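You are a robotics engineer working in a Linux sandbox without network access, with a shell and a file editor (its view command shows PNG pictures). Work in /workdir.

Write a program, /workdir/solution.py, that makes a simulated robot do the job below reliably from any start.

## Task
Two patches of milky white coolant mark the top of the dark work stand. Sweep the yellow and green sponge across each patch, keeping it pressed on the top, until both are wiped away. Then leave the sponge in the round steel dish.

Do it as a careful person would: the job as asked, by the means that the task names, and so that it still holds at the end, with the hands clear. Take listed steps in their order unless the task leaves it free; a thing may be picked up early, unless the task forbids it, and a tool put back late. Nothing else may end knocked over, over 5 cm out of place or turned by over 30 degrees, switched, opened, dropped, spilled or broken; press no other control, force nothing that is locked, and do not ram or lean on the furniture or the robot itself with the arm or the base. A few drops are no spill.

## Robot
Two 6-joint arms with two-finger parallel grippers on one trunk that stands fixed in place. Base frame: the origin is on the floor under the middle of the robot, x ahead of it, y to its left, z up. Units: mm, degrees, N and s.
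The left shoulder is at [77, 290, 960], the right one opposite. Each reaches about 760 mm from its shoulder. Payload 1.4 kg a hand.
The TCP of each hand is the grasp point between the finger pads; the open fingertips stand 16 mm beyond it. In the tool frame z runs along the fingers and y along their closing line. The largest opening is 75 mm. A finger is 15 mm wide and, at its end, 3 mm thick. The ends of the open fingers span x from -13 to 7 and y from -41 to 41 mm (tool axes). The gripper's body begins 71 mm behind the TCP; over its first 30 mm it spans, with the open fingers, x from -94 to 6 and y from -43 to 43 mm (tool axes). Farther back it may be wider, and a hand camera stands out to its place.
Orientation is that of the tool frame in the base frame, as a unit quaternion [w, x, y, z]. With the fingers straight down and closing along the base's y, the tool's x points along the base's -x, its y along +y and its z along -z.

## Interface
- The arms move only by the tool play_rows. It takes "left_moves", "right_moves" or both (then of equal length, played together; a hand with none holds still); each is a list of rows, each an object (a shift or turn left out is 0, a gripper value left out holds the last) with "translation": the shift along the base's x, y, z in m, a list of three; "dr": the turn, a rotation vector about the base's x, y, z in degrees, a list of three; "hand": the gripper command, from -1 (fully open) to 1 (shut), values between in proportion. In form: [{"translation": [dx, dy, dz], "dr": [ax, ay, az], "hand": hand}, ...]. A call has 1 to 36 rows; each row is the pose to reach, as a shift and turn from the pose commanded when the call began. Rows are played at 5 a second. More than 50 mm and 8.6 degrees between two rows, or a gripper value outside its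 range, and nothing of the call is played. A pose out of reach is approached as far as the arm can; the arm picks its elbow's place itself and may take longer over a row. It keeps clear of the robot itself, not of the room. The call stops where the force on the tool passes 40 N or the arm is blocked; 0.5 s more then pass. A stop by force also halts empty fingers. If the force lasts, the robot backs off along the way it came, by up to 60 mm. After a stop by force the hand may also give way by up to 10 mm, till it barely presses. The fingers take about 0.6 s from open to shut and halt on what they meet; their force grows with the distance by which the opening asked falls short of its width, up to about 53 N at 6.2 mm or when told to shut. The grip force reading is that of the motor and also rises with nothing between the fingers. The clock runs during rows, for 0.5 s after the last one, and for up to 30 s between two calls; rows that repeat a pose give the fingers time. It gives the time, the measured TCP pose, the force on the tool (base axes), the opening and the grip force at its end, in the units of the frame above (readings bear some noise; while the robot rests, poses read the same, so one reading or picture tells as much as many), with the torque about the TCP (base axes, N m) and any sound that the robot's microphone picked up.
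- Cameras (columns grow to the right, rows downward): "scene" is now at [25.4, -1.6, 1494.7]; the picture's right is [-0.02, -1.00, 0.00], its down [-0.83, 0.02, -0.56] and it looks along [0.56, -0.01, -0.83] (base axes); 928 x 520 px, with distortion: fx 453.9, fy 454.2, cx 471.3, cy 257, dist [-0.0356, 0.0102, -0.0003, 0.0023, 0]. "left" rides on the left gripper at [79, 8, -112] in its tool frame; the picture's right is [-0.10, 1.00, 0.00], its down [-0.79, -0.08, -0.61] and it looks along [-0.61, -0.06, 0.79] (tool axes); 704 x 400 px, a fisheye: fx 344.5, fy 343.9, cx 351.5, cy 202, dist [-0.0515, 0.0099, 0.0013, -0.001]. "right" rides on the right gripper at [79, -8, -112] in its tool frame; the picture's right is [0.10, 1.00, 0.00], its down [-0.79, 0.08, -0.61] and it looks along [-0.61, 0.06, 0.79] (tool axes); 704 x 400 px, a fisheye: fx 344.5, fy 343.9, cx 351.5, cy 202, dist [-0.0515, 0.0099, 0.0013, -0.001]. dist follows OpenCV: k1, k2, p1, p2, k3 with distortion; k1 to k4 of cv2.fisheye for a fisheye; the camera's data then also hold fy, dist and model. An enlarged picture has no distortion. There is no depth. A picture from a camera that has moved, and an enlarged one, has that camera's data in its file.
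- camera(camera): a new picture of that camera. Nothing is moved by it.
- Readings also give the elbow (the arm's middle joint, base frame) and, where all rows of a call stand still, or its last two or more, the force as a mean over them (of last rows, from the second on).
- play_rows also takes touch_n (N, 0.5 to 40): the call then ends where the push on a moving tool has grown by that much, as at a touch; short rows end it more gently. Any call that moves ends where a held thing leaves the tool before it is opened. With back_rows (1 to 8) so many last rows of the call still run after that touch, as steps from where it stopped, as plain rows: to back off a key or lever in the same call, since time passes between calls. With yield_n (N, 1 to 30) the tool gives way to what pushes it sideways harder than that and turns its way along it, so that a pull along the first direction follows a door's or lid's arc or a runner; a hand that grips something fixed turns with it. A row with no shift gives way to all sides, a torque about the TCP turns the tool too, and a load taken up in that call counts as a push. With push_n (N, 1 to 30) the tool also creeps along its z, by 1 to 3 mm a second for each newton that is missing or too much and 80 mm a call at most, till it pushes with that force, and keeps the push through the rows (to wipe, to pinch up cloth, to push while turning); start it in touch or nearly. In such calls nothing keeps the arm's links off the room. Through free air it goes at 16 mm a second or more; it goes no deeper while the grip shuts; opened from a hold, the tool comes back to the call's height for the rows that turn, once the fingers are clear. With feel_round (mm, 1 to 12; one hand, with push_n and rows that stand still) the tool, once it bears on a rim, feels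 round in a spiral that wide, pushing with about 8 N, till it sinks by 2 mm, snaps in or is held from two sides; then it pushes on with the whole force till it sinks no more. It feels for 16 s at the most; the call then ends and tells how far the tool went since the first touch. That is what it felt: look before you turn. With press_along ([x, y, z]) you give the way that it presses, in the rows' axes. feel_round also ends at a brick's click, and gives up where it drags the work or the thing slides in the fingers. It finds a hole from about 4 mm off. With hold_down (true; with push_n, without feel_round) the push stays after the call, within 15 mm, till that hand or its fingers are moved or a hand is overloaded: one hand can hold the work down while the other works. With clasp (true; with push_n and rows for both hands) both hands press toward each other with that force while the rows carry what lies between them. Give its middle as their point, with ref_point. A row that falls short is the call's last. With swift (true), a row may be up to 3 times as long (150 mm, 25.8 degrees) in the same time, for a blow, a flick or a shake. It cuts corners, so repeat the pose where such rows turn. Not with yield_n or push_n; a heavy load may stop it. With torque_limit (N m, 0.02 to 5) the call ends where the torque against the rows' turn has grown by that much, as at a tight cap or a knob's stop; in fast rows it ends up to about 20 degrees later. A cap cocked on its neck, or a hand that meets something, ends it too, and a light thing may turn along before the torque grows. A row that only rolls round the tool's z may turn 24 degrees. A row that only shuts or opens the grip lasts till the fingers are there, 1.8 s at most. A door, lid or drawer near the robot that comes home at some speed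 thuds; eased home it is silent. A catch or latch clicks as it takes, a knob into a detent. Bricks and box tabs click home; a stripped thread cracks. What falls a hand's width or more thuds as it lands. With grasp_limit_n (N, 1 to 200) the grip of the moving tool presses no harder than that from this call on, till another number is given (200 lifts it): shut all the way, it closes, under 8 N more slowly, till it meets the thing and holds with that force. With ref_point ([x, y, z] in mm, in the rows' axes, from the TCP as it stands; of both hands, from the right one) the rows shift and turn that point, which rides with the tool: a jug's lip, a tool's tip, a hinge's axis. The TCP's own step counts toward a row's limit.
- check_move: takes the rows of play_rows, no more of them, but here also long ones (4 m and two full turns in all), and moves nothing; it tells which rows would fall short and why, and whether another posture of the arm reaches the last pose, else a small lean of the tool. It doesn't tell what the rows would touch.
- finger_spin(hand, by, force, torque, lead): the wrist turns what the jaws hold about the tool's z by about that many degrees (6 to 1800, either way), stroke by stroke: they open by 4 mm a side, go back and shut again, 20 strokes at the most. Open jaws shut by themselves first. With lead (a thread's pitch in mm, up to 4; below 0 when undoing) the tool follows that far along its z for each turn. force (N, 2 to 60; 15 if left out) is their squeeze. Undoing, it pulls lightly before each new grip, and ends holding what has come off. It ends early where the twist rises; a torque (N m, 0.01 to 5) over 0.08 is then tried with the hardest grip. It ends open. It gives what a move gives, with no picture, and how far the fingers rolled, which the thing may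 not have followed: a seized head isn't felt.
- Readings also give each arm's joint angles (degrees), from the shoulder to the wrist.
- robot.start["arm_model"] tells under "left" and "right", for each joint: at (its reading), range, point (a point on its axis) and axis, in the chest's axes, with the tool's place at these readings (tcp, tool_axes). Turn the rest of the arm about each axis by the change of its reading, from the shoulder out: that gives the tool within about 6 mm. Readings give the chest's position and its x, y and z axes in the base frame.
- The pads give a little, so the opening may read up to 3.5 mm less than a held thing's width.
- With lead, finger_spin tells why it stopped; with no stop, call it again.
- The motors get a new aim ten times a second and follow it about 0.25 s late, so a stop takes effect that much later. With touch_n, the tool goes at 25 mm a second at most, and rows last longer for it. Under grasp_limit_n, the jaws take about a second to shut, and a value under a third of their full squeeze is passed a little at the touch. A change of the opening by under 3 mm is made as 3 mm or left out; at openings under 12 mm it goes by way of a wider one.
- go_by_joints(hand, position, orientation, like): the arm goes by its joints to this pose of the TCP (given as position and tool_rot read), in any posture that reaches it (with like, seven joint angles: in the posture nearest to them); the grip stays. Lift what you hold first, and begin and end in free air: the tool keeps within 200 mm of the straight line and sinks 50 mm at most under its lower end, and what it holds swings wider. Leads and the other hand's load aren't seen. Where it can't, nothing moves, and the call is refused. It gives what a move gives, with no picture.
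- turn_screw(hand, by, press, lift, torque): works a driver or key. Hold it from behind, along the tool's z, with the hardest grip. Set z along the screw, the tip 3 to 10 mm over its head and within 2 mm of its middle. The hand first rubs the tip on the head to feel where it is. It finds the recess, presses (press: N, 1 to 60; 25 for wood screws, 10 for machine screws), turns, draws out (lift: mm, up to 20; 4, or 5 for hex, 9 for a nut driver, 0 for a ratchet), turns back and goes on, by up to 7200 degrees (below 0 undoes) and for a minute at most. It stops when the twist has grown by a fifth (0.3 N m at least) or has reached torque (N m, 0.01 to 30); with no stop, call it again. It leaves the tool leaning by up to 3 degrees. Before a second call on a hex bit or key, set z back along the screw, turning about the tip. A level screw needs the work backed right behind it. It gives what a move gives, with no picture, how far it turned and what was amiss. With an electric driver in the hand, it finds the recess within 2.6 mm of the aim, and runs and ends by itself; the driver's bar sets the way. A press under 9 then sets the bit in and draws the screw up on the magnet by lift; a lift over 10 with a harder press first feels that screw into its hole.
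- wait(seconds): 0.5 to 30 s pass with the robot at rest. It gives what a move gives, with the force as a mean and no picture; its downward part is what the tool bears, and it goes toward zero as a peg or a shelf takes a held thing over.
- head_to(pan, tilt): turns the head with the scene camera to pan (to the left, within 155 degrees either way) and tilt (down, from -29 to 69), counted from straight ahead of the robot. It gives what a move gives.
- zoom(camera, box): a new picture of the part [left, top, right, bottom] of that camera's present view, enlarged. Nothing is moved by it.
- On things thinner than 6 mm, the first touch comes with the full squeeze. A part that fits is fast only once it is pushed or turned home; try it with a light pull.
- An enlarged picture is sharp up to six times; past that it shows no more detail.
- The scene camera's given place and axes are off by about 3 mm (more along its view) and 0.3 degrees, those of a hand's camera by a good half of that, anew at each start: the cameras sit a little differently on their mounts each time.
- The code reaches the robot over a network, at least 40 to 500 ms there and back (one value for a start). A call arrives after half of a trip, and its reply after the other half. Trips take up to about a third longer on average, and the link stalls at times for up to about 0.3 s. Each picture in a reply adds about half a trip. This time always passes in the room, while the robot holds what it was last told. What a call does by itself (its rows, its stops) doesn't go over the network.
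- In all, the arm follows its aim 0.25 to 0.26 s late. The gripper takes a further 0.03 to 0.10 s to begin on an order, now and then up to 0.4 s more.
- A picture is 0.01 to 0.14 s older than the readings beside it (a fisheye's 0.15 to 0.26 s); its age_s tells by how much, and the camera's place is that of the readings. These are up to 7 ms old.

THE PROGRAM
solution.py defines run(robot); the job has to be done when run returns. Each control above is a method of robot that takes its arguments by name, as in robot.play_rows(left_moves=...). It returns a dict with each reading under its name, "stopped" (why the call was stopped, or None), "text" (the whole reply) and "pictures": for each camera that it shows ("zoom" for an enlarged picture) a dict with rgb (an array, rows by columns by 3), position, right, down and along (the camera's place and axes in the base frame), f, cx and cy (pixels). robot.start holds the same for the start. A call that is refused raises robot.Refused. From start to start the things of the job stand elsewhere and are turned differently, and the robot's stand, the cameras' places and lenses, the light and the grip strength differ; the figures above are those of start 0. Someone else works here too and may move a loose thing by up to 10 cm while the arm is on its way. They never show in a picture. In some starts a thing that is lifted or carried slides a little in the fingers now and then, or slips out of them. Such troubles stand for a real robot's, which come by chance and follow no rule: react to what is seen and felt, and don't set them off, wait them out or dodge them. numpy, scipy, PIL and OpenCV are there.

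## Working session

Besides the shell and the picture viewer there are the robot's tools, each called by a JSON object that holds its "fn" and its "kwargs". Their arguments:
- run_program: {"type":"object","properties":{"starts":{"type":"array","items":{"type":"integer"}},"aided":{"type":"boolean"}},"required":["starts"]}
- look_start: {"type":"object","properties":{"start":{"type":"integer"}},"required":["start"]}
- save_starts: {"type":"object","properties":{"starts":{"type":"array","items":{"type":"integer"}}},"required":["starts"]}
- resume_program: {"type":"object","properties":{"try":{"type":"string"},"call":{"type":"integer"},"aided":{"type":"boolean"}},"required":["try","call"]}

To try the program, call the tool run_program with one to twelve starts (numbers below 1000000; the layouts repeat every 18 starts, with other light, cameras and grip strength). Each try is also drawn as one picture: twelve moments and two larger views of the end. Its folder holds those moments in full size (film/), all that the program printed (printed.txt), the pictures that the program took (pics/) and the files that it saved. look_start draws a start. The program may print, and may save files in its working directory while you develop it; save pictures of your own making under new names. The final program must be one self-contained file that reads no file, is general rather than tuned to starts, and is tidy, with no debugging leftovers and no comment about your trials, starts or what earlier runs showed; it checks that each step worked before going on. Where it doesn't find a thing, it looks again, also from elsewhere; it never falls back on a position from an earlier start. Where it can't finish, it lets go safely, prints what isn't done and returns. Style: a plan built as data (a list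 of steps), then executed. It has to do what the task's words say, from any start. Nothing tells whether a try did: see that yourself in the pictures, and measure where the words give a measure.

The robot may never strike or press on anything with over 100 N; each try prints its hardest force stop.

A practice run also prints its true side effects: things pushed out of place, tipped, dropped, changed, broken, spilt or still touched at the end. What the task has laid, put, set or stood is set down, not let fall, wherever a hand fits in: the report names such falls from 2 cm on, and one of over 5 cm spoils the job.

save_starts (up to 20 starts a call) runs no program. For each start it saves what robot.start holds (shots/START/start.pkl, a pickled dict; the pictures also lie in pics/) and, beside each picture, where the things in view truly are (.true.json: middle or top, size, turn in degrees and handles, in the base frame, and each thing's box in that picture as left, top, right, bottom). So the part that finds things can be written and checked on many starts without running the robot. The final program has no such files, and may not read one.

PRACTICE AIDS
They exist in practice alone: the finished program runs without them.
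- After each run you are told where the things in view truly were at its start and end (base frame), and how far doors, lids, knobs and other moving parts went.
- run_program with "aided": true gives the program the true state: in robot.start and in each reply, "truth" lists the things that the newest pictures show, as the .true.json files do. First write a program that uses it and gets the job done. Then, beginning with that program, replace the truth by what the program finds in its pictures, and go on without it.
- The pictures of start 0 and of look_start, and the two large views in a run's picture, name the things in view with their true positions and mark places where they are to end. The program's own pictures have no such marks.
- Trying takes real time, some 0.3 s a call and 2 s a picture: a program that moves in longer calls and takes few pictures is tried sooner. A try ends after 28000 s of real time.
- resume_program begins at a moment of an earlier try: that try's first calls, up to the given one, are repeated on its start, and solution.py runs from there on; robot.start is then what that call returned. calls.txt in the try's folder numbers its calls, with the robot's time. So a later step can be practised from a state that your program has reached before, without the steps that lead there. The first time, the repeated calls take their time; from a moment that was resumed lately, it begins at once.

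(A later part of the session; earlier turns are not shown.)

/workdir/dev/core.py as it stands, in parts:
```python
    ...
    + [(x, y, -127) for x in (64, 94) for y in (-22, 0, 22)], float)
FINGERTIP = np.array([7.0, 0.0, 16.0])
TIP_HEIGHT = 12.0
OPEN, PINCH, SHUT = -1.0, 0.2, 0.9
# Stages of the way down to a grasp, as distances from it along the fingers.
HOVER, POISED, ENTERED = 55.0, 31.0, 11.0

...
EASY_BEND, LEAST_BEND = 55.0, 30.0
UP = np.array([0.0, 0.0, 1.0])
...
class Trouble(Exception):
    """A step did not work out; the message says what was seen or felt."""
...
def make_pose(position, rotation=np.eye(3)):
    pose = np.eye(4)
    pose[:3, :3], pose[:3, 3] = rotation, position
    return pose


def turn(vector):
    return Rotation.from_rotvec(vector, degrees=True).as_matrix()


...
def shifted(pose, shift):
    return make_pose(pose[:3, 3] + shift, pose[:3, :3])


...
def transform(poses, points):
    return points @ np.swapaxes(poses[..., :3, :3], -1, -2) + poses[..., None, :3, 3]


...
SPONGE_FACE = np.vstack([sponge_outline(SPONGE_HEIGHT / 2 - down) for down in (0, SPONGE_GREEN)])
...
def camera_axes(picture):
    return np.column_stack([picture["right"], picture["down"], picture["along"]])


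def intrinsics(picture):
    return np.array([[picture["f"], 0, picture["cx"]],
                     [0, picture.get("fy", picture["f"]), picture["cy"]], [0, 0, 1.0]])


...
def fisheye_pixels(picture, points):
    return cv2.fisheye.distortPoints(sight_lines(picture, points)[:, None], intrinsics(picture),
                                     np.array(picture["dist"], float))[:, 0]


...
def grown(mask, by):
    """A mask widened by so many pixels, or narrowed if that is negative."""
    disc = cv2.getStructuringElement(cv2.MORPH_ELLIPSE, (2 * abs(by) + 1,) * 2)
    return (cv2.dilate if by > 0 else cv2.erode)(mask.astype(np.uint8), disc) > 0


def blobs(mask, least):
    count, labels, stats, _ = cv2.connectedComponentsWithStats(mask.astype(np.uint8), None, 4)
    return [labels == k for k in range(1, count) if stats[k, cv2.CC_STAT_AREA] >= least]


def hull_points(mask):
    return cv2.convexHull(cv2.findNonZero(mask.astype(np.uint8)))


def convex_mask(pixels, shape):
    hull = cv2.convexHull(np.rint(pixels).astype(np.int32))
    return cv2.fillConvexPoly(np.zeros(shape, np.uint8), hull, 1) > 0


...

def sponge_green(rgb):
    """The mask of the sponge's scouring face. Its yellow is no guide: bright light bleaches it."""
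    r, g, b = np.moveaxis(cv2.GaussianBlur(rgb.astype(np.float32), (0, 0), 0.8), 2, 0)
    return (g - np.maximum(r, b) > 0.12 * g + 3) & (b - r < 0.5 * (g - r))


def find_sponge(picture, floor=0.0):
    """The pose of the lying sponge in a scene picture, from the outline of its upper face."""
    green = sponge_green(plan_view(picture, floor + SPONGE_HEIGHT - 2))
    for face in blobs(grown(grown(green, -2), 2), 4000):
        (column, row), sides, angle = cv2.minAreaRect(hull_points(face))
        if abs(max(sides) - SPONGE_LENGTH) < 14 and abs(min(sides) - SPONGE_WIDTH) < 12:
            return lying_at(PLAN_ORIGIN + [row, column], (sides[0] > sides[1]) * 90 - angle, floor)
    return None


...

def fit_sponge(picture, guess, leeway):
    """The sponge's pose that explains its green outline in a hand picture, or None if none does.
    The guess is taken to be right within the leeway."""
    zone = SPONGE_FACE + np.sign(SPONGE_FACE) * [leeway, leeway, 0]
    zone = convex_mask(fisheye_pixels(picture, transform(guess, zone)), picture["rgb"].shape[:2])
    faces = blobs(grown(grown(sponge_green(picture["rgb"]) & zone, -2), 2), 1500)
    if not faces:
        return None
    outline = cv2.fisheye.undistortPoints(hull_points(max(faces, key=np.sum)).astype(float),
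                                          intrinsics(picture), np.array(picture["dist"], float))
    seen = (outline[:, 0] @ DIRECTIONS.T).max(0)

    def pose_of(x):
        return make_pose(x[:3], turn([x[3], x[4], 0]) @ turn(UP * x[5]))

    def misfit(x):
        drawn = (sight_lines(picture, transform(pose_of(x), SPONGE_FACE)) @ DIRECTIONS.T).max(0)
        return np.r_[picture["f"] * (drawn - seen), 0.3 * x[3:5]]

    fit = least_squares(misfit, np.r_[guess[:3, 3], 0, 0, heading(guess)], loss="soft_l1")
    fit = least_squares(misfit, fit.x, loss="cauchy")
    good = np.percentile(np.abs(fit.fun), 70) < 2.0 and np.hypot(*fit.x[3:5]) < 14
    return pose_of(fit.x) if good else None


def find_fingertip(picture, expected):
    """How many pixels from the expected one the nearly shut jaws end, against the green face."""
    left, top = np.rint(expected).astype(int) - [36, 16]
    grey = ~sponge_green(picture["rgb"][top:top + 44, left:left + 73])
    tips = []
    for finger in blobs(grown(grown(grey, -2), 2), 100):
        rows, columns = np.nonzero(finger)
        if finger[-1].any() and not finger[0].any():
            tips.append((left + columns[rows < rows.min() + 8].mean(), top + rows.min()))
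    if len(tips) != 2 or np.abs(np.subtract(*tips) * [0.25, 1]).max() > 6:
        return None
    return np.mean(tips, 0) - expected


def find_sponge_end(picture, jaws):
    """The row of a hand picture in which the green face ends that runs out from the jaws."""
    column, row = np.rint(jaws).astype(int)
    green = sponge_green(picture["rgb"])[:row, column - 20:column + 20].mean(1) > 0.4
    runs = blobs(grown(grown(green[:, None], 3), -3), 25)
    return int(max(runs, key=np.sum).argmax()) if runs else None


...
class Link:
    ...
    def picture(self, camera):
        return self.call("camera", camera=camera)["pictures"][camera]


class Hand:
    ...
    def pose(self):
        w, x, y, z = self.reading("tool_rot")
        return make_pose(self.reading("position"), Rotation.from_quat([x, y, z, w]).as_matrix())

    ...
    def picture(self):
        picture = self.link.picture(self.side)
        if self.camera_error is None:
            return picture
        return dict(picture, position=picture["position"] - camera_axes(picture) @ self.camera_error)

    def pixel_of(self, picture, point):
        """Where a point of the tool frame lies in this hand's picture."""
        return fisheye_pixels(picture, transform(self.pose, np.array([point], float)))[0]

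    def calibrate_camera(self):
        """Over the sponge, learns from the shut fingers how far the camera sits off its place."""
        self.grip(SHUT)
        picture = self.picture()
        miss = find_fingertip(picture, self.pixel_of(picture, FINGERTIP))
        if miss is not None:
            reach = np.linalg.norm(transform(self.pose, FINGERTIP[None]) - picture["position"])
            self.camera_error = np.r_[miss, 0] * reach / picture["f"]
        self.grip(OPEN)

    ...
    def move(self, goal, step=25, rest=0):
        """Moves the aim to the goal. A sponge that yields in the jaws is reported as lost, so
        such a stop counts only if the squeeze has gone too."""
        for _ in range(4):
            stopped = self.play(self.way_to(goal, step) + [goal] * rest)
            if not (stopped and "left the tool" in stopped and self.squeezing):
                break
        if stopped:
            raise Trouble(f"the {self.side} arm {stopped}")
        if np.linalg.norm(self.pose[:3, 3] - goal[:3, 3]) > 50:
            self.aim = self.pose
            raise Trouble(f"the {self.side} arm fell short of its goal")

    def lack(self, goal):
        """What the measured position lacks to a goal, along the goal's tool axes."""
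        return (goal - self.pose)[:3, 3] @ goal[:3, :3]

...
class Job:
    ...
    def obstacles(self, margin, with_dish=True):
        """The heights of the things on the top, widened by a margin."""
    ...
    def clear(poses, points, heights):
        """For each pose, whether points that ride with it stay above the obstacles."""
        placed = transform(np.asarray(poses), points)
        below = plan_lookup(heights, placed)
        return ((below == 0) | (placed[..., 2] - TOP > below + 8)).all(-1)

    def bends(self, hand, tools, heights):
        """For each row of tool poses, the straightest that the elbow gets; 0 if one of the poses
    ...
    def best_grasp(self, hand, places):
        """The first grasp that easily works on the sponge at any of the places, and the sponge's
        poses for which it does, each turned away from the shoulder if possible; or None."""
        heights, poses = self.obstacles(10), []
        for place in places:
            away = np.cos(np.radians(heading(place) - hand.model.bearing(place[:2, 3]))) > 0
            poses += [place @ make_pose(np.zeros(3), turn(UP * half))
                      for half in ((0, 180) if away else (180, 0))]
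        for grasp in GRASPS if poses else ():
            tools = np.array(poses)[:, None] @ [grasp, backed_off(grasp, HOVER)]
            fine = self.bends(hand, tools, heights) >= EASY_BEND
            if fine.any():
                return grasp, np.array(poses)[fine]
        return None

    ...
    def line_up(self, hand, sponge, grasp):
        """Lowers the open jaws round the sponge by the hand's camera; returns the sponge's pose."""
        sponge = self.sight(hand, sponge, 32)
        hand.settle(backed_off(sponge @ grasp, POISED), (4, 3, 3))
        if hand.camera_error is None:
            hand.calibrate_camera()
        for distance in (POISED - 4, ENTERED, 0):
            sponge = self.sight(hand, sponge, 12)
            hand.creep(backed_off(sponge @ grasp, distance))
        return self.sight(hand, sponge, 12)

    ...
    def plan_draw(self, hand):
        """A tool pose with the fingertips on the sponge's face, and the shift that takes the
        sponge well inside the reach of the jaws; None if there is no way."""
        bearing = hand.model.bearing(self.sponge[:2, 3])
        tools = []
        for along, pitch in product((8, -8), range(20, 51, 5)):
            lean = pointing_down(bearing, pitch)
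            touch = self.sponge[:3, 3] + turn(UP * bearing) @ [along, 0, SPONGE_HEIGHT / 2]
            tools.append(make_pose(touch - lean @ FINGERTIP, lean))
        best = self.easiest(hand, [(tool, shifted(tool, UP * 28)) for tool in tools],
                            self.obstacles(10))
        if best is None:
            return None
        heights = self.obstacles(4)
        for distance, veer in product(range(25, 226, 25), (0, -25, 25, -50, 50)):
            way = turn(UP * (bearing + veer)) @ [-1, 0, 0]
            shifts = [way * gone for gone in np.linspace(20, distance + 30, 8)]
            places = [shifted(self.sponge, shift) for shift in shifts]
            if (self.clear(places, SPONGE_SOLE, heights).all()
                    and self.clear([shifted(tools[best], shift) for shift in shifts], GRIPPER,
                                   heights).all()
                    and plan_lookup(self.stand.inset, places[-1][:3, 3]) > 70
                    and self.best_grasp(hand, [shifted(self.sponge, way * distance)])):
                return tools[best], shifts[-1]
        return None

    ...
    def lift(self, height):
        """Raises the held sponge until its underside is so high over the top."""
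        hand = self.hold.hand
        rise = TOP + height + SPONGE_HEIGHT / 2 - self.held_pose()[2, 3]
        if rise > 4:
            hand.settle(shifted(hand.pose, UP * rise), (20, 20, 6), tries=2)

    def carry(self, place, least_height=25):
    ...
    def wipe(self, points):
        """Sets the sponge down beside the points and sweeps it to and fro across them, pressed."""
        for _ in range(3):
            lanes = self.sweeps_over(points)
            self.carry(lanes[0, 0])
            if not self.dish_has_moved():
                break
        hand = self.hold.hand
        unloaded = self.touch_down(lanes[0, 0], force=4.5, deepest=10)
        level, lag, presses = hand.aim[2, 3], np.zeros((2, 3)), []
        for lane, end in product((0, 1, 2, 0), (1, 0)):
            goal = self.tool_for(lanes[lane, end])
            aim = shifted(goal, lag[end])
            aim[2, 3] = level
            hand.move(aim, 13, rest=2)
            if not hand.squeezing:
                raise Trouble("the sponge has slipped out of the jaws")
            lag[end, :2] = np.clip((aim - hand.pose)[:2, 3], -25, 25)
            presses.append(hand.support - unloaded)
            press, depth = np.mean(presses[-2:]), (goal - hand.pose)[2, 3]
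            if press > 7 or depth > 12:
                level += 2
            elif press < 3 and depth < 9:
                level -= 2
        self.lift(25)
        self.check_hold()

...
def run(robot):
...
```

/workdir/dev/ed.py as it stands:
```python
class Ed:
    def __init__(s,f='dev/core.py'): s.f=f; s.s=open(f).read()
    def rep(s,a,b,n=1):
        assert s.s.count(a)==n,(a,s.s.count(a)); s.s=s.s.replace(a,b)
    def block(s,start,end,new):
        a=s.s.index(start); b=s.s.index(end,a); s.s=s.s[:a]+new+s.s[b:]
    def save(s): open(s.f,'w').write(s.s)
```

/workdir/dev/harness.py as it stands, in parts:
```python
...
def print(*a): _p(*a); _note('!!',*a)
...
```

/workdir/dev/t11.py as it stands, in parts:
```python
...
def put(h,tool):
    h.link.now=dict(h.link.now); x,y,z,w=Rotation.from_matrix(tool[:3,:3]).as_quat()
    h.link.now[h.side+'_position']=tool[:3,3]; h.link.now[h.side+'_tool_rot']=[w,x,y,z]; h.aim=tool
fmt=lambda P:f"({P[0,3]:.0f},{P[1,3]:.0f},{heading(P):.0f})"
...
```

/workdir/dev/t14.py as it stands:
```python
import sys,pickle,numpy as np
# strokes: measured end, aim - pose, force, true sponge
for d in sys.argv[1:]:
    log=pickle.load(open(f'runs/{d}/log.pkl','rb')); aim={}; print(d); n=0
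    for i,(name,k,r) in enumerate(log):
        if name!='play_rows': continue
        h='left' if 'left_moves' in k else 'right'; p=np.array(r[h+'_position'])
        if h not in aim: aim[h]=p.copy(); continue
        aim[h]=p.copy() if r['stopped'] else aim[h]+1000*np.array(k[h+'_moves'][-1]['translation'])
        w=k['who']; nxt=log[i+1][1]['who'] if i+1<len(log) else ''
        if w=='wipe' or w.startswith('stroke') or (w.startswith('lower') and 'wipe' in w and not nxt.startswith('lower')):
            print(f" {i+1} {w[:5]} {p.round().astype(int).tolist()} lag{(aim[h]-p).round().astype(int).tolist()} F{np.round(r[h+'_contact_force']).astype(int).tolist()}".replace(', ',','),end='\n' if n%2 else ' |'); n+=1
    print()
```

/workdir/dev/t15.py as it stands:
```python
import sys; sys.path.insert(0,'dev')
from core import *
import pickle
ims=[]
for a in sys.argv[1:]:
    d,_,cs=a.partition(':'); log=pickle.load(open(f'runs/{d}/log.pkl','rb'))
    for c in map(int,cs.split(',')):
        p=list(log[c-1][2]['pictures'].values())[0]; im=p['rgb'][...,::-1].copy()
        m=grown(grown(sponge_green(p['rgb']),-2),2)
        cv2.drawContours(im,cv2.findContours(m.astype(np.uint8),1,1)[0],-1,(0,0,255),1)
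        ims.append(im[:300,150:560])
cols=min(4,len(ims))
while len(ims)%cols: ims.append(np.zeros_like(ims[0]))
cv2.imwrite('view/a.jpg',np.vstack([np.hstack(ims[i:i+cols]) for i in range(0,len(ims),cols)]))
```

View /workdir/view/a.jpg

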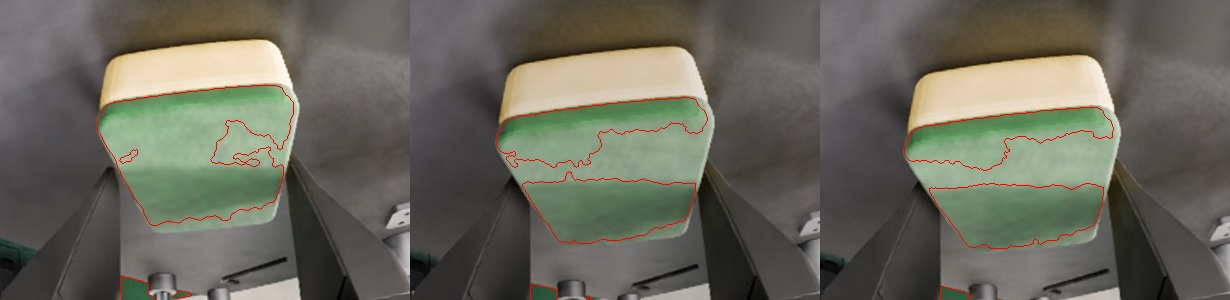

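```bash
cd /workdir && cat > dev/t16.py <<'EOF'
import sys; sys.path.insert(0,'dev')
from core import *
import pickle,glob
np.set_printoptions(precision=3,suppress=True)
def gr(rgb):
    r,g,b=np.moveaxis(cv2.GaussianBlur(rgb.astype(np.float32),(0,0),1.0),2,0); return (g-np.maximum(r,b))/(g+25)
for d in sorted(glob.glob('runs/01[1678]_*')):
    log=pickle.load(open(d+'/log.pkl','rb')); out={}
    for n,k,r in log:
        if n=='camera' and k['who'].startswith('sight'):
            rgb=r['pictures'][k['camera']]['rgb']; G=gr(rgb); z=np.zeros(G.shape,bool); z[:260,180:520]=1
            f=blobs(grown(grown(sponge_green(rgb)&z,-2),2),1500)
            if not f: continue
            f=max(f,key=np.sum); h=convex_mask(hull_points(f)[:,0],G.shape); ring=grown(h,40)&~grown(h,18)
            m=np.median(rgb[ring],0)
            out.setdefault(k['camera'],[]).append([np.percentile(G[grown(h,-3)],2),np.median(G[ring]),np.percentile(G[ring],90),m[0]/m[1],m[2]/m[1]])
    print(d[5:],*[f"{c[0]} face{np.min(v,0)[0]:.2f} ring{np.median(v,0)[1]:.3f} p90 {np.median(v,0)[2]:.3f} rb{np.median(v,0)[3:].round(2)}" for c,v in out.items()],sep=' | ')
p=pickle.load(open('runs/017_start22/log.pkl','rb'))[142][2]['pictures']['left']['rgb']
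print(p[145,425:465:3].tolist(), gr(p)[145,425:465:3])
EOF
python dev/t16.py
```

```text
011_start17 | r face0.28 ring-0.014 p90 0.023 rb[1.   1.01] | l face0.21 ring-0.022 p90 0.003 rb[1.01 0.99]
011_start9 | r face0.19 ring-0.044 p90 0.019 rb[0.95 1.03] | l face-0.09 ring-0.017 p90 -0.001 rb[1.02 0.98]
016_start10 | r face0.14 ring-0.000 p90 0.023 rb[0.99 0.81] | l face0.12 ring0.013 p90 0.032 rb[0.98 0.94]
016_start17 | r face0.15 ring-0.010 p90 0.014 rb[1.   0.91]
016_start8 | r face0.12 ring-0.027 p90 -0.015 rb[1.19 0.68] | l face0.11 ring-0.011 p90 0.020 rb[1.   0.98]
016_start9
017_start18 | r face0.17 ring-0.001 p90 0.014 rb[1.16 0.78] | l face0.13 ring0.005 p90 0.022 rb[0.98 0.95]
017_start19 | r face0.00 ring0.001 p90 0.039 rb[0.99 0.99] | l face0.11 ring-0.008 p90 0.021 rb[1.01 0.88]
017_start20 | r face0.16 ring-0.013 p90 0.044 rb[0.98 0.96] | l face0.11 ring-0.015 p90 0.013 rb[1.01 0.96]
017_start21 | r face0.13 ring-0.038 p90 0.000 rb[1.14 0.86] | l face0.08 ring-0.000 p90 0.018 rb[0.99 0.85]
017_start22 | r face0.16 ring-0.037 p90 0.001 rb[1.05 0.87] | l face0.10 ring-0.025 p90 -0.005 rb[1.02 0.96]
017_start9 | r face0.05 ring-0.030 p90 0.018 rb[1.06 0.81] | l face0.11 ring-0.015 p90 0.008 rb[1.01 0.96]
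[[143, 164, 139], [145, 165, 140], [148, 169, 143], [149, 169, 143], [150, 170, 144], [150, 170, 145], [148, 169, 143], [168, 183, 163], [178, 181, 172], [78, 74, 72], [83, 81, 78], [81, 78, 75], [81, 79, 76], [79, 77, 74]] [ 0.112  0.11   0.11   0.107  0.104  0.103  0.104  0.069  0.018 -0.025
 -0.021 -0.021 -0.024 -0.025]
```

```bash
cd /workdir && cat > dev/t17.py <<'EOF'
import sys,pickle,numpy as np,glob
for d in sys.argv[1:]:
    log=pickle.load(open(f'runs/{d}/log.pkl','rb')); aim={}; o=[]
    for i,(name,k,r) in enumerate(log):
        if name!='play_rows': continue
        h='left' if 'left_moves' in k else 'right'; p=np.array(r[h+'_position'])
        if h not in aim: aim[h]=p.copy(); continue
        aim[h]=p.copy() if r['stopped'] else aim[h]+1000*np.array(k[h+'_moves'][-1]['translation'])
        if r['stopped']: o.append(f"{i+1}STOP:{k['who'][:14]}:{r['stopped'][:24]}")
        if k['who'].startswith('park') or k['who'].startswith('carry'): o.append(f"{k['who'][0]}{h[0]}{(aim[h]-p).round().astype(int).tolist()}".replace(' ',''))
    print(d,' '.join(o))
EOF
python dev/t17.py 016_start10 016_start8 017_start18 017_start9 017_start21; python dev/t14.py 017_start20 | head -8
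```

```text
016_start10 pr[3,0,2] 52STOP:grip<pick_up:stopped in row 1 (right  cr[1,1,5] cr[-1,1,-3] cr[0,0,-4] cr[0,1,0] pr[-1,1,4] cl[4,-1,5] pl[3,0,3]
016_start8 pr[1,-2,1] cr[6,-2,5] cr[4,0,-6] cr[4,-4,-5] cr[3,0,5] pr[4,-2,3] 143STOP:grip<pick_up:stopped in row 1 (left h cl[1,-1,3] pl[1,2,1]
017_start18 pr[0,1,0] cr[4,1,8] cr[2,1,-4] cr[2,-1,-5] cr[4,2,3] pr[2,2,3] cl[2,-1,4] pl[2,0,4]
017_start9 pr[1,1,6] pr[-1,1,1] 61STOP:grip<pick_up:stopped in row 1 (right  cr[0,0,-3] cr[1,2,6] cr[1,-1,-4] cr[3,2,7] pr[0,0,2] cl[5,-3,9] pl[-1,2,2]
017_start21 cr[5,0,4] cr[4,-1,-5] cr[4,-2,-8] cr[4,1,-2] pr[4,0,2] 106STOP:grip<calibrate:stopped in row 1 (left h pl[1,-2,3] pl[1,-1,3] cl[3,0,6] pl[1,0,2]
017_start20
 51 lower [443,-108,742] lag[-4,-1,-15] F[-2,-2,8] | 52 wipe [377,-175,742] lag[-37,-20,-16] F[3,3,4]
 53 wipe [418,-140,739] lag[25,32,-14] F[-6,-5,12] | 54 wipe [370,-203,743] lag[-46,-23,-18] F[4,4,4]
 69 lower [444,-106,743] lag[-1,0,-11] F[-3,-2,6] | 70 wipe [368,-182,743] lag[-29,-15,-11] F[3,2,3]
 71 wipe [425,-134,739] lag[17,24,-10] F[-6,-6,10] | 72 wipe [357,-205,742] lag[-33,-16,-12] F[4,3,4]
 73 wipe [465,-112,740] lag[5,16,-11] F[-4,-4,7] | 74 wipe [337,-184,742] lag[-32,-16,-12] F[2,4,3]
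 75 wipe [433,-97,740] lag[6,16,-11] F[-3,-4,6] | 76 wipe [348,-193,742] lag[-34,-18,-12] F[3,4,4]
 77 wipe [430,-120,739] lag[19,27,-10] F[-7,-5,7] | 93 lower [403,-54,744] lag[-4,-1,-11] F[-3,-2,7]
```

```bash
cd /workdir && python - <<'EOF'
import sys; sys.path.insert(0,'dev')
from ed import Ed
e=Ed()
e.block('def sponge_green','def find_sponge(','''def sponge_green(rgb):
    """The mask of the sponge's scouring face, which stays a little green even where it glares.
    Its yellow is no guide: bright light bleaches it."""
    r, g, b = np.moveaxis(cv2.GaussianBlur(rgb.astype(np.float32), (0, 0), 1.0), 2, 0)
    greenness = (g - np.maximum(r, b)) / (g + 25)
    return (greenness > 0.068 + np.clip(np.median(greenness), -0.01, 0.03)) & (b - r < 0.5 * (g - r))


''')
e.rep('''    faces = blobs(grown(grown(sponge_green(picture["rgb"]) & zone, -2), 2), 1500)
''','''    green = grown(grown(sponge_green(picture["rgb"]) & zone, -3), 3)
    faces = blobs(grown(grown(green, 10), -10), 1500)
''')
e.block('def find_fingertip','def find_sponge_end','''def find_jaws(picture, expected):
    """How many columns from the expected pixel the nearly shut jaws end, against the green face."""
    left, top = np.rint(expected).astype(int) - [36, 12]
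    grey = ~sponge_green(picture["rgb"])[top:top + 36, left:left + 73]
    tips = []
    for finger in blobs(grown(grown(grey, -2), 2), 60):
        rows, columns = np.nonzero(finger)
        if finger[-1].any() and not finger[0].any():
            tips.append((left + columns[rows < rows.min() + 8].mean(), rows.min()))
    if len(tips) != 2 or np.abs(np.subtract(*tips) * [0.25, 1]).max() > 6:
        return None
    return (tips[0][0] + tips[1][0]) / 2 - expected[0]


''')
e.rep('''        miss = find_fingertip(picture, self.pixel_of(picture, FINGERTIP))
''','''        miss = find_jaws(picture, self.pixel_of(picture, FINGERTIP))
''')
e.rep('''            self.camera_error = np.r_[miss, 0] * reach / picture["f"]
''','''            self.camera_error = miss * reach / picture["f"]
''')
e.rep('''        return dict(picture, position=picture["position"] - camera_axes(picture) @ self.camera_error)
''','''        return dict(picture, position=picture["position"] - self.camera_error * camera_axes(picture)[:, 0])
''')
e.rep('''how far the camera sits off its place."""''','''how far the camera sits to one side."""''')
e.rep("HOVER, POISED, ENTERED = 55.0, 31.0, 11.0","HOVER, POISED, CENTRED, ENTERED = 60.0, 42.0, 34.0, 11.0")
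e.rep("for distance in (POISED - 4, ENTERED, 0):","for distance in (CENTRED, ENTERED, 0):")
e.rep('''FINGERTIP = np.array([7.0, 0.0, 16.0])
''','''OPEN_FINGERS = np.array([(x, side * y, z) for y, z in ((40, 16), (45, -8))
                         for x in (-13, 7) for side in (-1, 1)], float)
FINGERTIP = np.array([7.0, 0.0, 16.0])
''')
e.rep('''        heights, poses = self.obstacles(10), []
''','''        heights, narrow, poses = self.obstacles(10), self.obstacles(4), []
''')
e.rep('''            fine = self.bends(hand, tools, heights) >= EASY_BEND
''','''            fine = ((self.bends(hand, tools, heights) >= EASY_BEND)
                    & self.clear(tools[:, 0], OPEN_FINGERS, narrow))
''')
e.rep('''        for distance, veer in product(range(25, 226, 25), (0, -25, 25, -50, 50)):
''','''        for distance, veer in product(range(25, 226, 25), (0, -25, 25, -50, 50, -90, 90)):
''')
e.rep('''        if np.linalg.norm(self.pose[:3, 3] - goal[:3, 3]) > 50:''','''        if np.linalg.norm(self.pose[:3, 3] - goal[:3, 3]) > 90:''')
e.rep('''    def lack(self, goal):''','''    def relax(self):
        """Takes the sideways strain out of the joints, so that the hand does not spring when freed."""
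        strain = (self.aim - self.pose)[:3, 3] * [1, 1, 0]
        if np.linalg.norm(strain) > 15:
            self.move(shifted(self.aim, -strain), 13)

    def lack(self, goal):''')
e.rep('''        if rise > 4:
''','''        if rise > 4:
            hand.relax()
''')
e.rep('''            aim = shifted(goal, lag[end])
            aim[2, 3] = level
            hand.move(aim, 13, rest=2)
            if not hand.squeezing:
                raise Trouble("the sponge has slipped out of the jaws")
            lag[end, :2] = np.clip((aim - hand.pose)[:2, 3], -25, 25)
''','''            for _ in range(2):
                aim = make_pose(np.r_[goal[:2, 3] + lag[end], level], goal[:3, :3])
                hand.move(aim, 13, rest=2)
                lag[end] = np.clip((aim - hand.pose)[:2, 3], -38, 38)
                if np.linalg.norm((goal - hand.pose)[:2, 3]) < 15:
                    break
            if not hand.squeezing:
                raise Trouble("the sponge has slipped out of the jaws")
''')
e.rep("np.zeros((2, 3)), []","np.zeros((2, 2)), []")
e.save()
h=Ed('dev/harness.py'); h.rep("find_fingertip","find_jaws"); h.save()
EOF
cat > dev/t18.py <<'EOF'
# refit all sights with the present code, using the earlier result (or the last one) as the guess
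import sys; sys.path.insert(0,'dev')
from core import *
import pickle,re,ast
for d in sys.argv[1:]:
    log=pickle.load(open(f'runs/{d}/log.pkl','rb')); L=open(f'runs/{d}/trace.txt').read().split('\n'); last=None; o=[]
    for a,b in zip(L,L[1:]):
        if 'fit_sponge' in b:
            c=int(a.split()[0]); old=ast.literal_eval(b.split('fit_sponge')[1].strip()); g=old if old and (last is None or 'None' in b or abs(old[2][1])<8) else last
            last=g; p=list(log[c-1][2]['pictures'].values())[0]
            if g is None: continue
            n=fit_sponge(p,make_pose(g[0],turn(UP*g[1])),20)
            o.append(f"{c}:"+('None' if n is None else ('' if old else '*')+str(((n[:3,3]-g[0])@n[:3,:3]).round().astype(int).tolist()).replace(' ','')))
    print(d,' '.join(o[:22]))
    sp=[(find_sponge(l[2]['pictures']['zoom']),[t['centre'] for t in l[2]['truth'] if t['name']=='sponge']) for l in log if l[0]=='zoom' and 'survey' in l[1]['who']]
    print('   scene',[None if s is None else (s[:2,3]-t[0][:2]).round().astype(int).tolist() for s,t in sp][:6])
    for c,l in enumerate(log):
        if l[0]=='camera' and 'calibrate' in l[1]['who']:
            side=l[1]['camera']; p=l[2]['pictures'][side]; now=log[c-1][2]; w,x,y,z=now[side+'_tool_rot']; pose=make_pose(now[side+'_position'],Rotation.from_quat([x,y,z,w]).as_matrix())
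            print('   jaws',c+1,find_jaws(p,fisheye_pixels(p,transform(pose,FINGERTIP[None]))[0]),end='')
    print()
EOF
python dev/t18.py 017_start22 017_start21 016_start10 017_start18
```

```text
017_start22 9:[-2,0,2] 31:[-2,0,3] 36:[0,1,5] 39:[0,1,5] 46:[0,1,5] 51:[1,1,5] 125:[-2,0,3] 130:[0,1,5] 133:[0,1,4] 138:[-1,1,3] 143:*[-1,1,3] 151:[-2,0,3] 156:[1,1,8] 160:[2,1,8] 165:[0,0,6] 170:[0,0,6] 178:[-1,0,6] 180:[2,1,8] 182:[2,2,8] 187:[0,1,6] 191:*[0,2,6] 199:[-1,0,6]
   scene [[-1, 0], [-1, 0], [-2, 0], [-2, 0], [-2, 1], [-2, 1]]
   jaws 34 None   jaws 128 0.41144585092069974   jaws 154 -0.46783771908172866
017_start21 9:[-1,0,1] 14:[0,1,1] 16:[-1,1,2] 22:[0,1,1] 27:[0,1,1] 104:[-3,1,3] 110:None 118:[-3,1,3] 123:[-1,3,5] 125:[0,2,4] 140:None 148:[-2,2,5] 150:[-1,1,4] 153:[-1,2,4] 158:[0,1,4] 164:[-1,1,3]
   scene [[1, 2], [1, 2], [2, 3], [2, 3], [2, 3], [3, 3]]
   jaws 12 None   jaws 108 None   jaws 121 None
016_start10 9:[-1,0,1] 33:[-2,0,2] 39:[0,-1,6] 42:[0,-1,6] 47:[1,-1,5] 51:[1,-1,5] 131:[-2,0,2] 136:[2,0,8] 140:None 145:[2,0,9] 152:[2,0,8]
   scene [[8, 8], [8, 8], [7, 7], [6, 7], [15, 15]]
   jaws 37 None   jaws 134 None
017_start18 9:[-1,1,1] 29:[-1,0,1] 37:[2,0,6] 46:[2,0,6] 53:[2,0,5] 57:[2,0,6] 136:[-2,0,2] 142:[-1,2,2] 146:[-1,2,2] 153:[-1,3,2] 157:[-1,3,2]
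   scene [[0, 1], [0, 1], [0, 2], [1, 2], [9, 3]]
   jaws 35 None   jaws 140 4.578376421608425
```

```bash
cd /workdir && sed -i 's/m=grown(grown(sponge_green(p\[.rgb.\]),-2),2)/m=sponge_green(p["rgb"])/' dev/t15.py && python dev/t15.py 016_start10:37,134,140,136 017_start18:35 017_start21:12 017_start22:34,143
```

```text
(no output)
```

View /workdir/view/a.jpg

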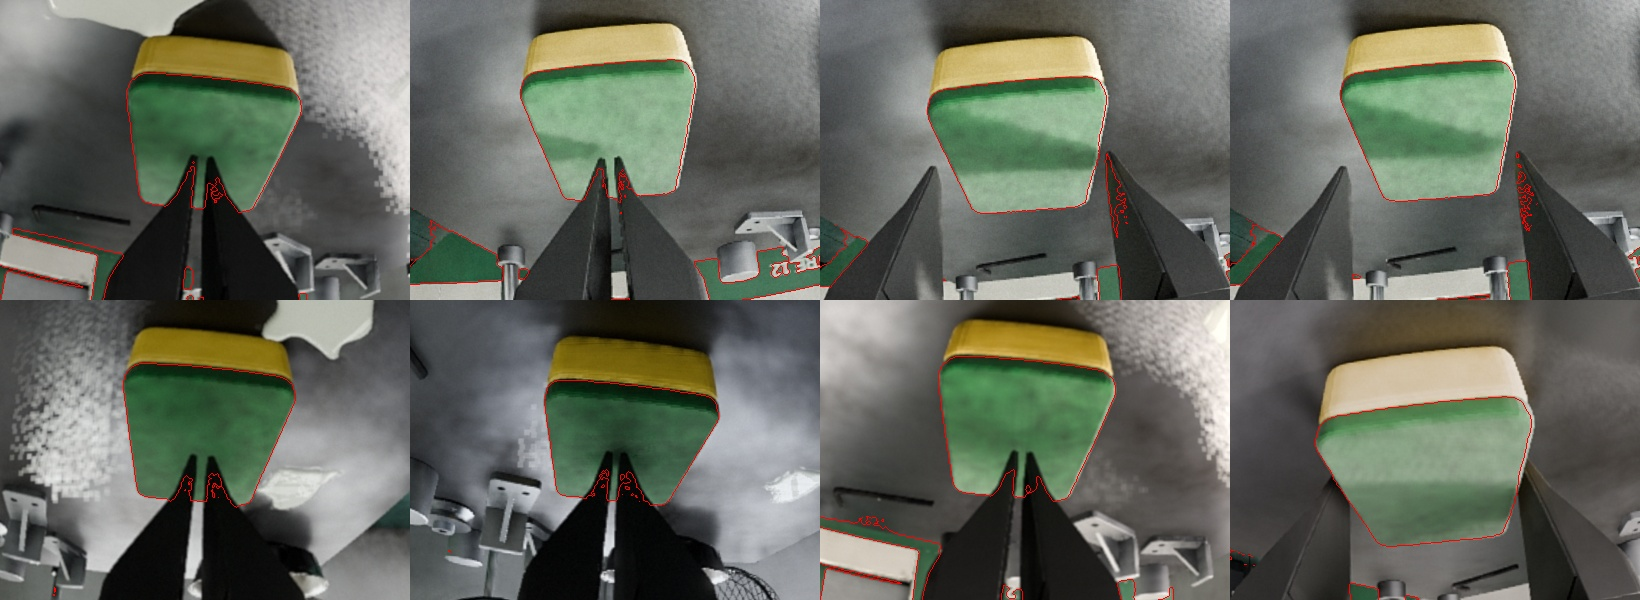

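```bash
cd /workdir && python - <<'EOF'
import sys; sys.path.insert(0,'dev')
from ed import Ed
e=Ed()
e.block('def sponge_green','def find_sponge(','''def greenness(rgb):
    """By how much each pixel is greener than a grey one of this camera could be; teal gives 0."""
    r, g, b = np.moveaxis(cv2.GaussianBlur(rgb.astype(np.float32), (0, 0), 1.0), 2, 0)
    excess = g - np.maximum(r, b)
    cast = np.clip(np.median(excess / (g + 25)), -0.01, 0.03)
    return (excess - (cast + 0.04) * g) * (b - r < 0.5 * (g - r))


def sponge_green(rgb):
    """The mask of the sponge's scouring face, which stays a little green even where it glares.
    Its yellow is no guide: bright light bleaches it."""
    return greenness(rgb) > 8


''')
e.block('''    zone = SPONGE_FACE + np.sign''','''    seen = (outline''','''    zone = SPONGE_FACE + np.sign(SPONGE_FACE) * [leeway, leeway, 0]
    zone, core = (convex_mask(fisheye_pixels(picture, transform(guess, points)),
                              picture["rgb"].shape[:2]) for points in (zone, 0.8 * SPONGE_FACE))
    green = grown(grown(sponge_green(picture["rgb"]) & zone, -3), 3)
    parts = [part for part in blobs(green, 1200) if (part & core).any()]
    if not parts:
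        return None
    outline = cv2.fisheye.undistortPoints(hull_points(sum(parts)).astype(float),
                                          intrinsics(picture), np.array(picture["dist"], float))
''')
e.rep('''    grey = ~sponge_green(picture["rgb"])[top:top + 36, left:left + 73]
    tips = []
    for finger in blobs(grown(grown(grey, -2), 2), 60):
''','''    window = greenness(picture["rgb"])[top:top + 36, left:left + 73]
    tips = []
    for finger in blobs(grown(grown(window < 0.4 * np.percentile(window[:10], 20), -1), 1), 60):
''')
e.save()
EOF
python dev/t18.py 017_start22 017_start21 016_start10 017_start18 017_start9 016_start8
```

```text
017_start22 9:[0,0,1] 31:[-1,0,2] 36:[1,1,5] 39:[1,1,5] 46:[1,1,4] 51:[1,1,4] 125:[-2,0,3] 130:[0,1,4] 133:[0,1,4] 138:[-1,1,3] 143:*[0,1,2] 151:[-2,0,3] 156:[2,0,7] 160:[2,1,7] 165:[1,0,5] 170:[1,0,5] 178:[-1,0,6] 180:[2,1,8] 182:[2,2,8] 187:[0,1,5] 191:*[0,2,5] 199:[0,0,5]
   scene [[-1, 0], [-1, 0], [-2, 0], [-2, 0], [-2, 0], [-2, 0]]
   jaws 34 1.1020282174679323   jaws 128 0.23152160849645043   jaws 154 -0.5669234598966568
017_start21 9:[0,0,1] 14:[0,1,1] 16:[0,1,1] 22:[0,1,1] 27:[0,1,1] 104:[-2,0,2] 110:None 118:[-2,0,2] 123:[0,1,3] 125:[1,1,2] 140:None 148:[-1,1,4] 150:[0,1,3] 153:[0,1,3] 158:[0,1,3] 164:[0,1,3]
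   scene [[1, 3], [1, 2], [2, 3], [2, 3], [2, 3], [2, 3]]
   jaws 12 3.156523095168268   jaws 108 None   jaws 121 1.8423301498016826
016_start10 9:[0,0,1] 33:[-1,0,1] 39:[1,-1,5] 42:[1,-1,5] 47:[2,-1,4] 51:[2,-1,4] 131:[-1,0,2] 136:[2,0,7] 140:[2,0,7] 145:[3,0,9] 152:[2,0,8]
   scene [[8, 8], [8, 8], [7, 7], [7, 7], [15, 15]]
   jaws 37 -2.798299800386644   jaws 134 -1.0807428129830896
017_start18 9:[0,0,0] 29:[0,0,1] 37:[3,-1,5] 46:[2,0,5] 53:[2,-1,5] 57:[2,0,5] 136:[-1,0,2] 142:[-1,2,2] 146:[-1,2,2] 153:[-1,3,2] 157:[-1,3,2]
   scene [[0, 1], [0, 1], [0, 2], [0, 2], [9, 3]]
   jaws 35 -1.7238028447922034   jaws 140 4.172330503241085
017_start9 9:[0,0,1] 28:[0,0,1] 36:None 43:[1,-2,2] 46:[1,-2,2] 47:[1,-2,2] 54:[1,-1,3] 60:[1,-2,2] 135:[-2,0,3] 140:[0,0,5] 144:[1,1,7] 150:[0,1,4] 153:[0,1,4]
   scene [[-4, 5], [-4, 4], [-3, 4], [-4, 4], [-3, 5], [6, 7]]
   jaws 34 -4.332931031795795   jaws 138 -0.9626559706076137
016_start8 9:[0,0,1] 30:[-1,0,1] 36:[1,1,4] 40:[1,1,4] 46:[2,2,5] 50:[1,0,3] 124:[-2,0,2] 129:[1,1,5] 131:[1,1,5] 138:[1,1,5] 142:[1,1,5]
   scene [[1, -2], [1, -2], [1, -2], [1, -2], [7, 3]]
   jaws 34 2.8445417629287135   jaws 127 1.8112785237510707
```

```bash
cd /workdir && cat dev/core.py dev/harness.py > solution.py && python -c "import solution" && cat > dev/ev.sh <<'EOF'
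#!/bin/bash
# ev.sh run... : hold readings, stops and sounds in brief
for r in "$@"; do echo "$r: ends $(grep find_sponge_end runs/$r/trace.txt | awk '{printf "%s ",$2}') rem $(grep remains runs/$r/trace.txt | grep -v '^[0-9]' | awk '{printf "%s ",$2}') jaws $(grep find_jaws runs/$r/trace.txt | awk '{printf "%.1f ",$2}')"; grep -E 'stopped|SOUND|blocked' runs/$r/trace.txt | grep -v '^[0-9]* grip' | sed 's/ t[0-9].*q\[[^]]*\]//' | cut -c1-150 | head -4; done
EOF
chmod +x dev/ev.sh; dev/ev.sh 016_start{8,10,17} 017_start{9,18,19,20,21,22}
```

```text
016_start8: ends 102 94 93 94 94 95 94 93 103 93 93  rem 0 0  jaws 
016_start10: ends 101 93 93 94 94 94 93 93 121 109 108  rem 0 0  jaws 
016_start17: ends 102 89 89 89 90 90 90 90  rem 0 0  jaws 
017_start9: ends 90 83 81 81 82 82 83 80 104 93 93  rem 0 0  jaws 
017_start18: ends 104 94 94 96 96 96 96 95 97 87 87  rem 0 0  jaws 
017_start19: ends 107 100 97 99 99 101 96 91 92 91 91 91 88 94 98 88 113 106 103  rem 0 0  jaws 
160 wipe stopped in row 12 (right hand): the held thing left the tool; the commanded pose is now the measured one
163 wipe stopped in row 10 (right hand): the held thing left the tool; the commanded pose is now the measured one
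017_start20: ends 104 95 95 95 95 96 97 95 96 99 91 89  rem 0 0  jaws 
017_start21: ends 93 91 86 87 87 86 85 88 82 73 69  rem 0 0  jaws 
017_start22: ends 95 82 83 84 83 85 84 83  rem 0 0  jaws 
```

{"fn": "run_program", "kwargs": {"starts": [22,23,24,25,29,30,31,32], "aided": true}}

```text
start 22: the program ran to its end; ended at 266 s after 171 calls; force stops 0; side effects: none; picture: runs/018_start22/film.png
truly, at the start (base frame, mm): sponge middle [618.0, -48.0, 736.0]; steel parts dish middle [438.0, 152.0, 741.0], turned -11.0 degrees; stepped steel shaft middle [650.0, -228.0, 762.0], turned 120.0 degrees; hex key middle [715.0, -140.0, 722.0], turned -80.0 degrees; dark work stand middle [575.0, 0.0, 360.0], turned -90.0 degrees; cast angle bracket middle [671.0, 51.0, 742.0], turned -108.0 degrees; stepped steel shaft middle [765.0, -60.0, 762.0], turned -60.0 degrees; round aluminium billet middle [755.0, 20.0, 740.0], turned -30.0 degrees
truly, at the end (base frame, mm): sponge middle [443.0, 146.0, 750.0]; steel parts dish middle [438.0, 152.0, 741.0], turned -11.0 degrees; low pedestal fan rotor middle [236.0, 621.0, 900.0], turned to 0.0 degrees (shut 0.0, open 360.0)
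truly, parts that move: low pedestal fan rotor turns from 0 (shut) to 360 (open) degrees: 0 at the start, 0 to 0 on the way, 0 at the end
Done: both patches are wiped away and the sponge lies in the dish.

start 23: the program ran to its end; ended at 189 s after 111 calls; force stops 0; side effects: none; picture: runs/018_start23/film.png
truly, at the start (base frame, mm): sponge middle [475.0, -3.0, 736.0]; steel parts dish middle [322.0, 158.0, 741.0], turned 67.0 degrees; stepped steel shaft middle [550.0, -228.0, 762.0], turned 120.0 degrees; cast angle bracket middle [569.0, 151.0, 742.0], turned -69.0 degrees; cast angle bracket middle [571.0, 51.0, 742.0], turned -108.0 degrees; hex key middle [615.0, -140.0, 722.0], turned -80.0 degrees; turned pulley middle [655.0, 110.0, 733.0], turned 0.0 degrees; stepped steel shaft middle [665.0, -225.0, 762.0], turned -90.0 degrees; round aluminium billet middle [655.0, 20.0, 740.0], turned -30.0 degrees; round aluminium billet middle [660.0, 200.0, 740.0], turned 30.0 degrees; dark work stand middle [475.0, 0.0, 360.0], turned -90.0 degrees; stepped steel shaft middle [665.0, -60.0, 762.0], turned -60.0 degrees
truly, at the end (base frame, mm): sponge middle [321.0, 157.0, 750.0]; steel parts dish middle [322.0, 158.0, 741.0], turned 67.0 degrees; low pedestal fan rotor middle [136.0, 621.0, 900.0], turned to 0.0 degrees (shut 0.0, open 360.0); stepped steel shaft middle [550.0, -228.0, 762.0], turned 120.0 degrees; cast angle bracket middle [569.0, 151.0, 742.0], turned -69.0 degrees
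truly, parts that move: low pedestal fan rotor turns from 0 (shut) to 360 (open) degrees: 0 at the start, 0 to 0 on the way, 0 at the end
Done: both patches are wiped away and the sponge lies in the dish.

start 24: the program ran to its end; ended at 289 s after 173 calls; force stops 0; side effects: none; picture: runs/018_start24/film.png
truly, at the start (base frame, mm): sponge middle [515.0, -31.0, 736.0]; steel parts dish middle [414.0, 200.0, 741.0], turned -166.0 degrees; stepped steel shaft middle [550.0, -178.0, 762.0], turned 120.0 degrees; hex key middle [615.0, -90.0, 722.0], turned -80.0 degrees; stepped steel shaft middle [665.0, -175.0, 762.0], turned -90.0 degrees; cast angle bracket middle [571.0, 101.0, 742.0], turned -108.0 degrees; cast angle bracket middle [569.0, 201.0, 742.0], turned -69.0 degrees; stepped steel shaft middle [665.0, -10.0, 762.0], turned -60.0 degrees; round aluminium billet middle [655.0, 70.0, 740.0], turned -30.0 degrees; turned pulley middle [655.0, 160.0, 733.0], turned 0.0 degrees; dark work stand middle [475.0, 50.0, 360.0], turned -90.0 degrees
truly, at the end (base frame, mm): sponge middle [420.0, 195.0, 750.0]; steel parts dish middle [414.0, 200.0, 741.0], turned -166.0 degrees; stepped steel shaft middle [550.0, -178.0, 762.0], turned 120.0 degrees; low pedestal fan rotor middle [136.0, 671.0, 900.0], turned to 0.0 degrees (shut 0.0, open 360.0); cast angle bracket middle [569.0, 201.0, 742.0], turned -69.0 degrees
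truly, parts that move: low pedestal fan rotor turns from 0 (shut) to 360 (open) degrees: 0 at the start, 0 to 0 on the way, 0 at the end
Done: both patches are wiped away and the sponge lies in the dish.

start 25: the program ran to its end; ended at 241 s after 178 calls; force stops 0; side effects: none; picture: runs/018_start25/film.png
truly, at the start (base frame, mm): sponge middle [558.0, -28.0, 736.0]; steel parts dish middle [426.0, 194.0, 741.0], turned 176.0 degrees; stepped steel shaft middle [600.0, -178.0, 762.0], turned 120.0 degrees; hex key middle [665.0, -90.0, 722.0], turned -80.0 degrees; dark work stand middle [525.0, 50.0, 360.0], turned -90.0 degrees; cast angle bracket middle [621.0, 101.0, 742.0], turned -108.0 degrees; cast angle bracket middle [619.0, 201.0, 742.0], turned -69.0 degrees; stepped steel shaft middle [715.0, -10.0, 762.0], turned -60.0 degrees; round aluminium billet middle [705.0, 70.0, 740.0], turned -30.0 degrees
truly, at the end (base frame, mm): sponge middle [430.0, 185.0, 750.0]; steel parts dish middle [426.0, 194.0, 741.0], turned 176.0 degrees; low pedestal fan rotor middle [186.0, 671.0, 900.0], turned to 0.0 degrees (shut 0.0, open 360.0); stepped steel shaft middle [600.0, -178.0, 762.0], turned 120.0 degrees
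truly, parts that move: low pedestal fan rotor turns from 0 (shut) to 360 (open) degrees: 0 at the start, 0 to 0 on the way, 0 at the end
Done: both patches are wiped away and the sponge lies in the dish.

start 29: the program ran to its end; ended at 235 s after 180 calls; force stops 0; side effects: none; picture: runs/018_start29/film.png
truly, at the start (base frame, mm): sponge middle [619.0, -113.0, 736.0]; steel parts dish middle [442.0, 103.0, 741.0], turned -111.0 degrees; stepped steel shaft middle [650.0, -278.0, 762.0], turned 120.0 degrees; hex key middle [715.0, -190.0, 722.0], turned -80.0 degrees; cast angle bracket middle [671.0, 1.0, 742.0], turned -108.0 degrees; dark work stand middle [575.0, -50.0, 360.0], turned -90.0 degrees; stepped steel shaft middle [765.0, -275.0, 762.0], turned -90.0 degrees; stepped steel shaft middle [765.0, -110.0, 762.0], turned -60.0 degrees; cast angle bracket middle [669.0, 101.0, 742.0], turned -69.0 degrees
truly, at the end (base frame, mm): sponge middle [478.0, 110.0, 750.0]; steel parts dish middle [478.0, 119.0, 741.0], turned -112.0 degrees; low pedestal fan rotor middle [236.0, 571.0, 900.0], turned to 0.0 degrees (shut 0.0, open 360.0)
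truly, parts that move: low pedestal fan rotor turns from 0 (shut) to 360 (open) degrees: 0 at the start, 0 to 0 on the way, 0 at the end
Done: both patches are wiped away and the sponge lies in the dish.

start 30: the program ran to its end; ended at 245 s after 182 calls; force stops 0; side effects: none; picture: runs/018_start30/film.png
truly, at the start (base frame, mm): sponge middle [627.0, -41.0, 736.0]; steel parts dish middle [453.0, 172.0, 741.0], turned 105.0 degrees; stepped steel shaft middle [650.0, -228.0, 762.0], turned 120.0 degrees; cast angle bracket middle [669.0, 151.0, 742.0], turned -69.0 degrees; cast angle bracket middle [671.0, 51.0, 742.0], turned -108.0 degrees
truly, at the end (base frame, mm): sponge middle [460.0, 177.0, 750.0]; steel parts dish middle [453.0, 172.0, 741.0], turned 105.0 degrees; low pedestal fan rotor middle [236.0, 621.0, 900.0], turned to 0.0 degrees (shut 0.0, open 360.0)
truly, parts that move: low pedestal fan rotor turns from 0 (shut) to 360 (open) degrees: 0 at the start, 0 to 0 on the way, 0 at the end
Done: both patches are wiped away and the sponge lies in the dish.

start 31: the program ran to its end; ended at 278 s after 183 calls; force stops 0; side effects: none; picture: runs/018_start31/film.png
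truly, at the start (base frame, mm): sponge middle [567.0, -109.0, 736.0]; steel parts dish middle [464.0, 173.0, 741.0], turned 150.0 degrees; cast angle bracket middle [619.0, 151.0, 742.0], turned -69.0 degrees; stepped steel shaft middle [600.0, -228.0, 762.0], turned 120.0 degrees; cast angle bracket middle [621.0, 51.0, 742.0], turned -108.0 degrees; hex key middle [665.0, -140.0, 722.0], turned -80.0 degrees; turned pulley middle [705.0, 110.0, 733.0], turned 0.0 degrees; dark work stand middle [525.0, 0.0, 360.0], turned -90.0 degrees; round aluminium billet middle [710.0, 200.0, 740.0], turned 30.0 degrees; round aluminium billet middle [705.0, 20.0, 740.0], turned -30.0 degrees; stepped steel shaft middle [715.0, -225.0, 762.0], turned -90.0 degrees; stepped steel shaft middle [715.0, -60.0, 762.0], turned -60.0 degrees
truly, at the end (base frame, mm): sponge middle [469.0, 167.0, 750.0]; steel parts dish middle [464.0, 173.0, 741.0], turned 150.0 degrees; low pedestal fan rotor middle [186.0, 621.0, 900.0], turned to 0.0 degrees (shut 0.0, open 360.0); stepped steel shaft middle [600.0, -228.0, 762.0], turned 120.0 degrees
truly, parts that move: low pedestal fan rotor turns from 0 (shut) to 360 (open) degrees: 0 at the start, 0 to 0 on the way, 0 at the end
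Done: both patches are wiped away and the sponge lies in the dish.

start 32: the program ran to its end; ended at 233 s after 178 calls; force stops 0; side effects: none; picture: runs/018_start32/film.png
truly, at the start (base frame, mm): sponge middle [563.0, -67.0, 736.0]; steel parts dish middle [378.0, 192.0, 741.0], turned 79.0 degrees; stepped steel shaft middle [600.0, -228.0, 762.0], turned 120.0 degrees; cast angle bracket middle [619.0, 151.0, 742.0], turned -69.0 degrees; cast angle bracket middle [621.0, 51.0, 742.0], turned -108.0 degrees; hex key middle [665.0, -140.0, 722.0], turned -80.0 degrees; dark work stand middle [525.0, 0.0, 360.0], turned -90.0 degrees
truly, at the end (base frame, mm): sponge middle [385.0, 188.0, 750.0]; steel parts dish middle [378.0, 192.0, 741.0], turned 79.0 degrees; low pedestal fan rotor middle [186.0, 621.0, 900.0], turned to 0.0 degrees (shut 0.0, open 360.0); stepped steel shaft middle [600.0, -228.0, 762.0], turned 120.0 degrees
truly, parts that move: low pedestal fan rotor turns from 0 (shut) to 360 (open) degrees: 0 at the start, 0 to 0 on the way, 0 at the end
Done: both patches are wiped away and the sponge lies in the dish.
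```

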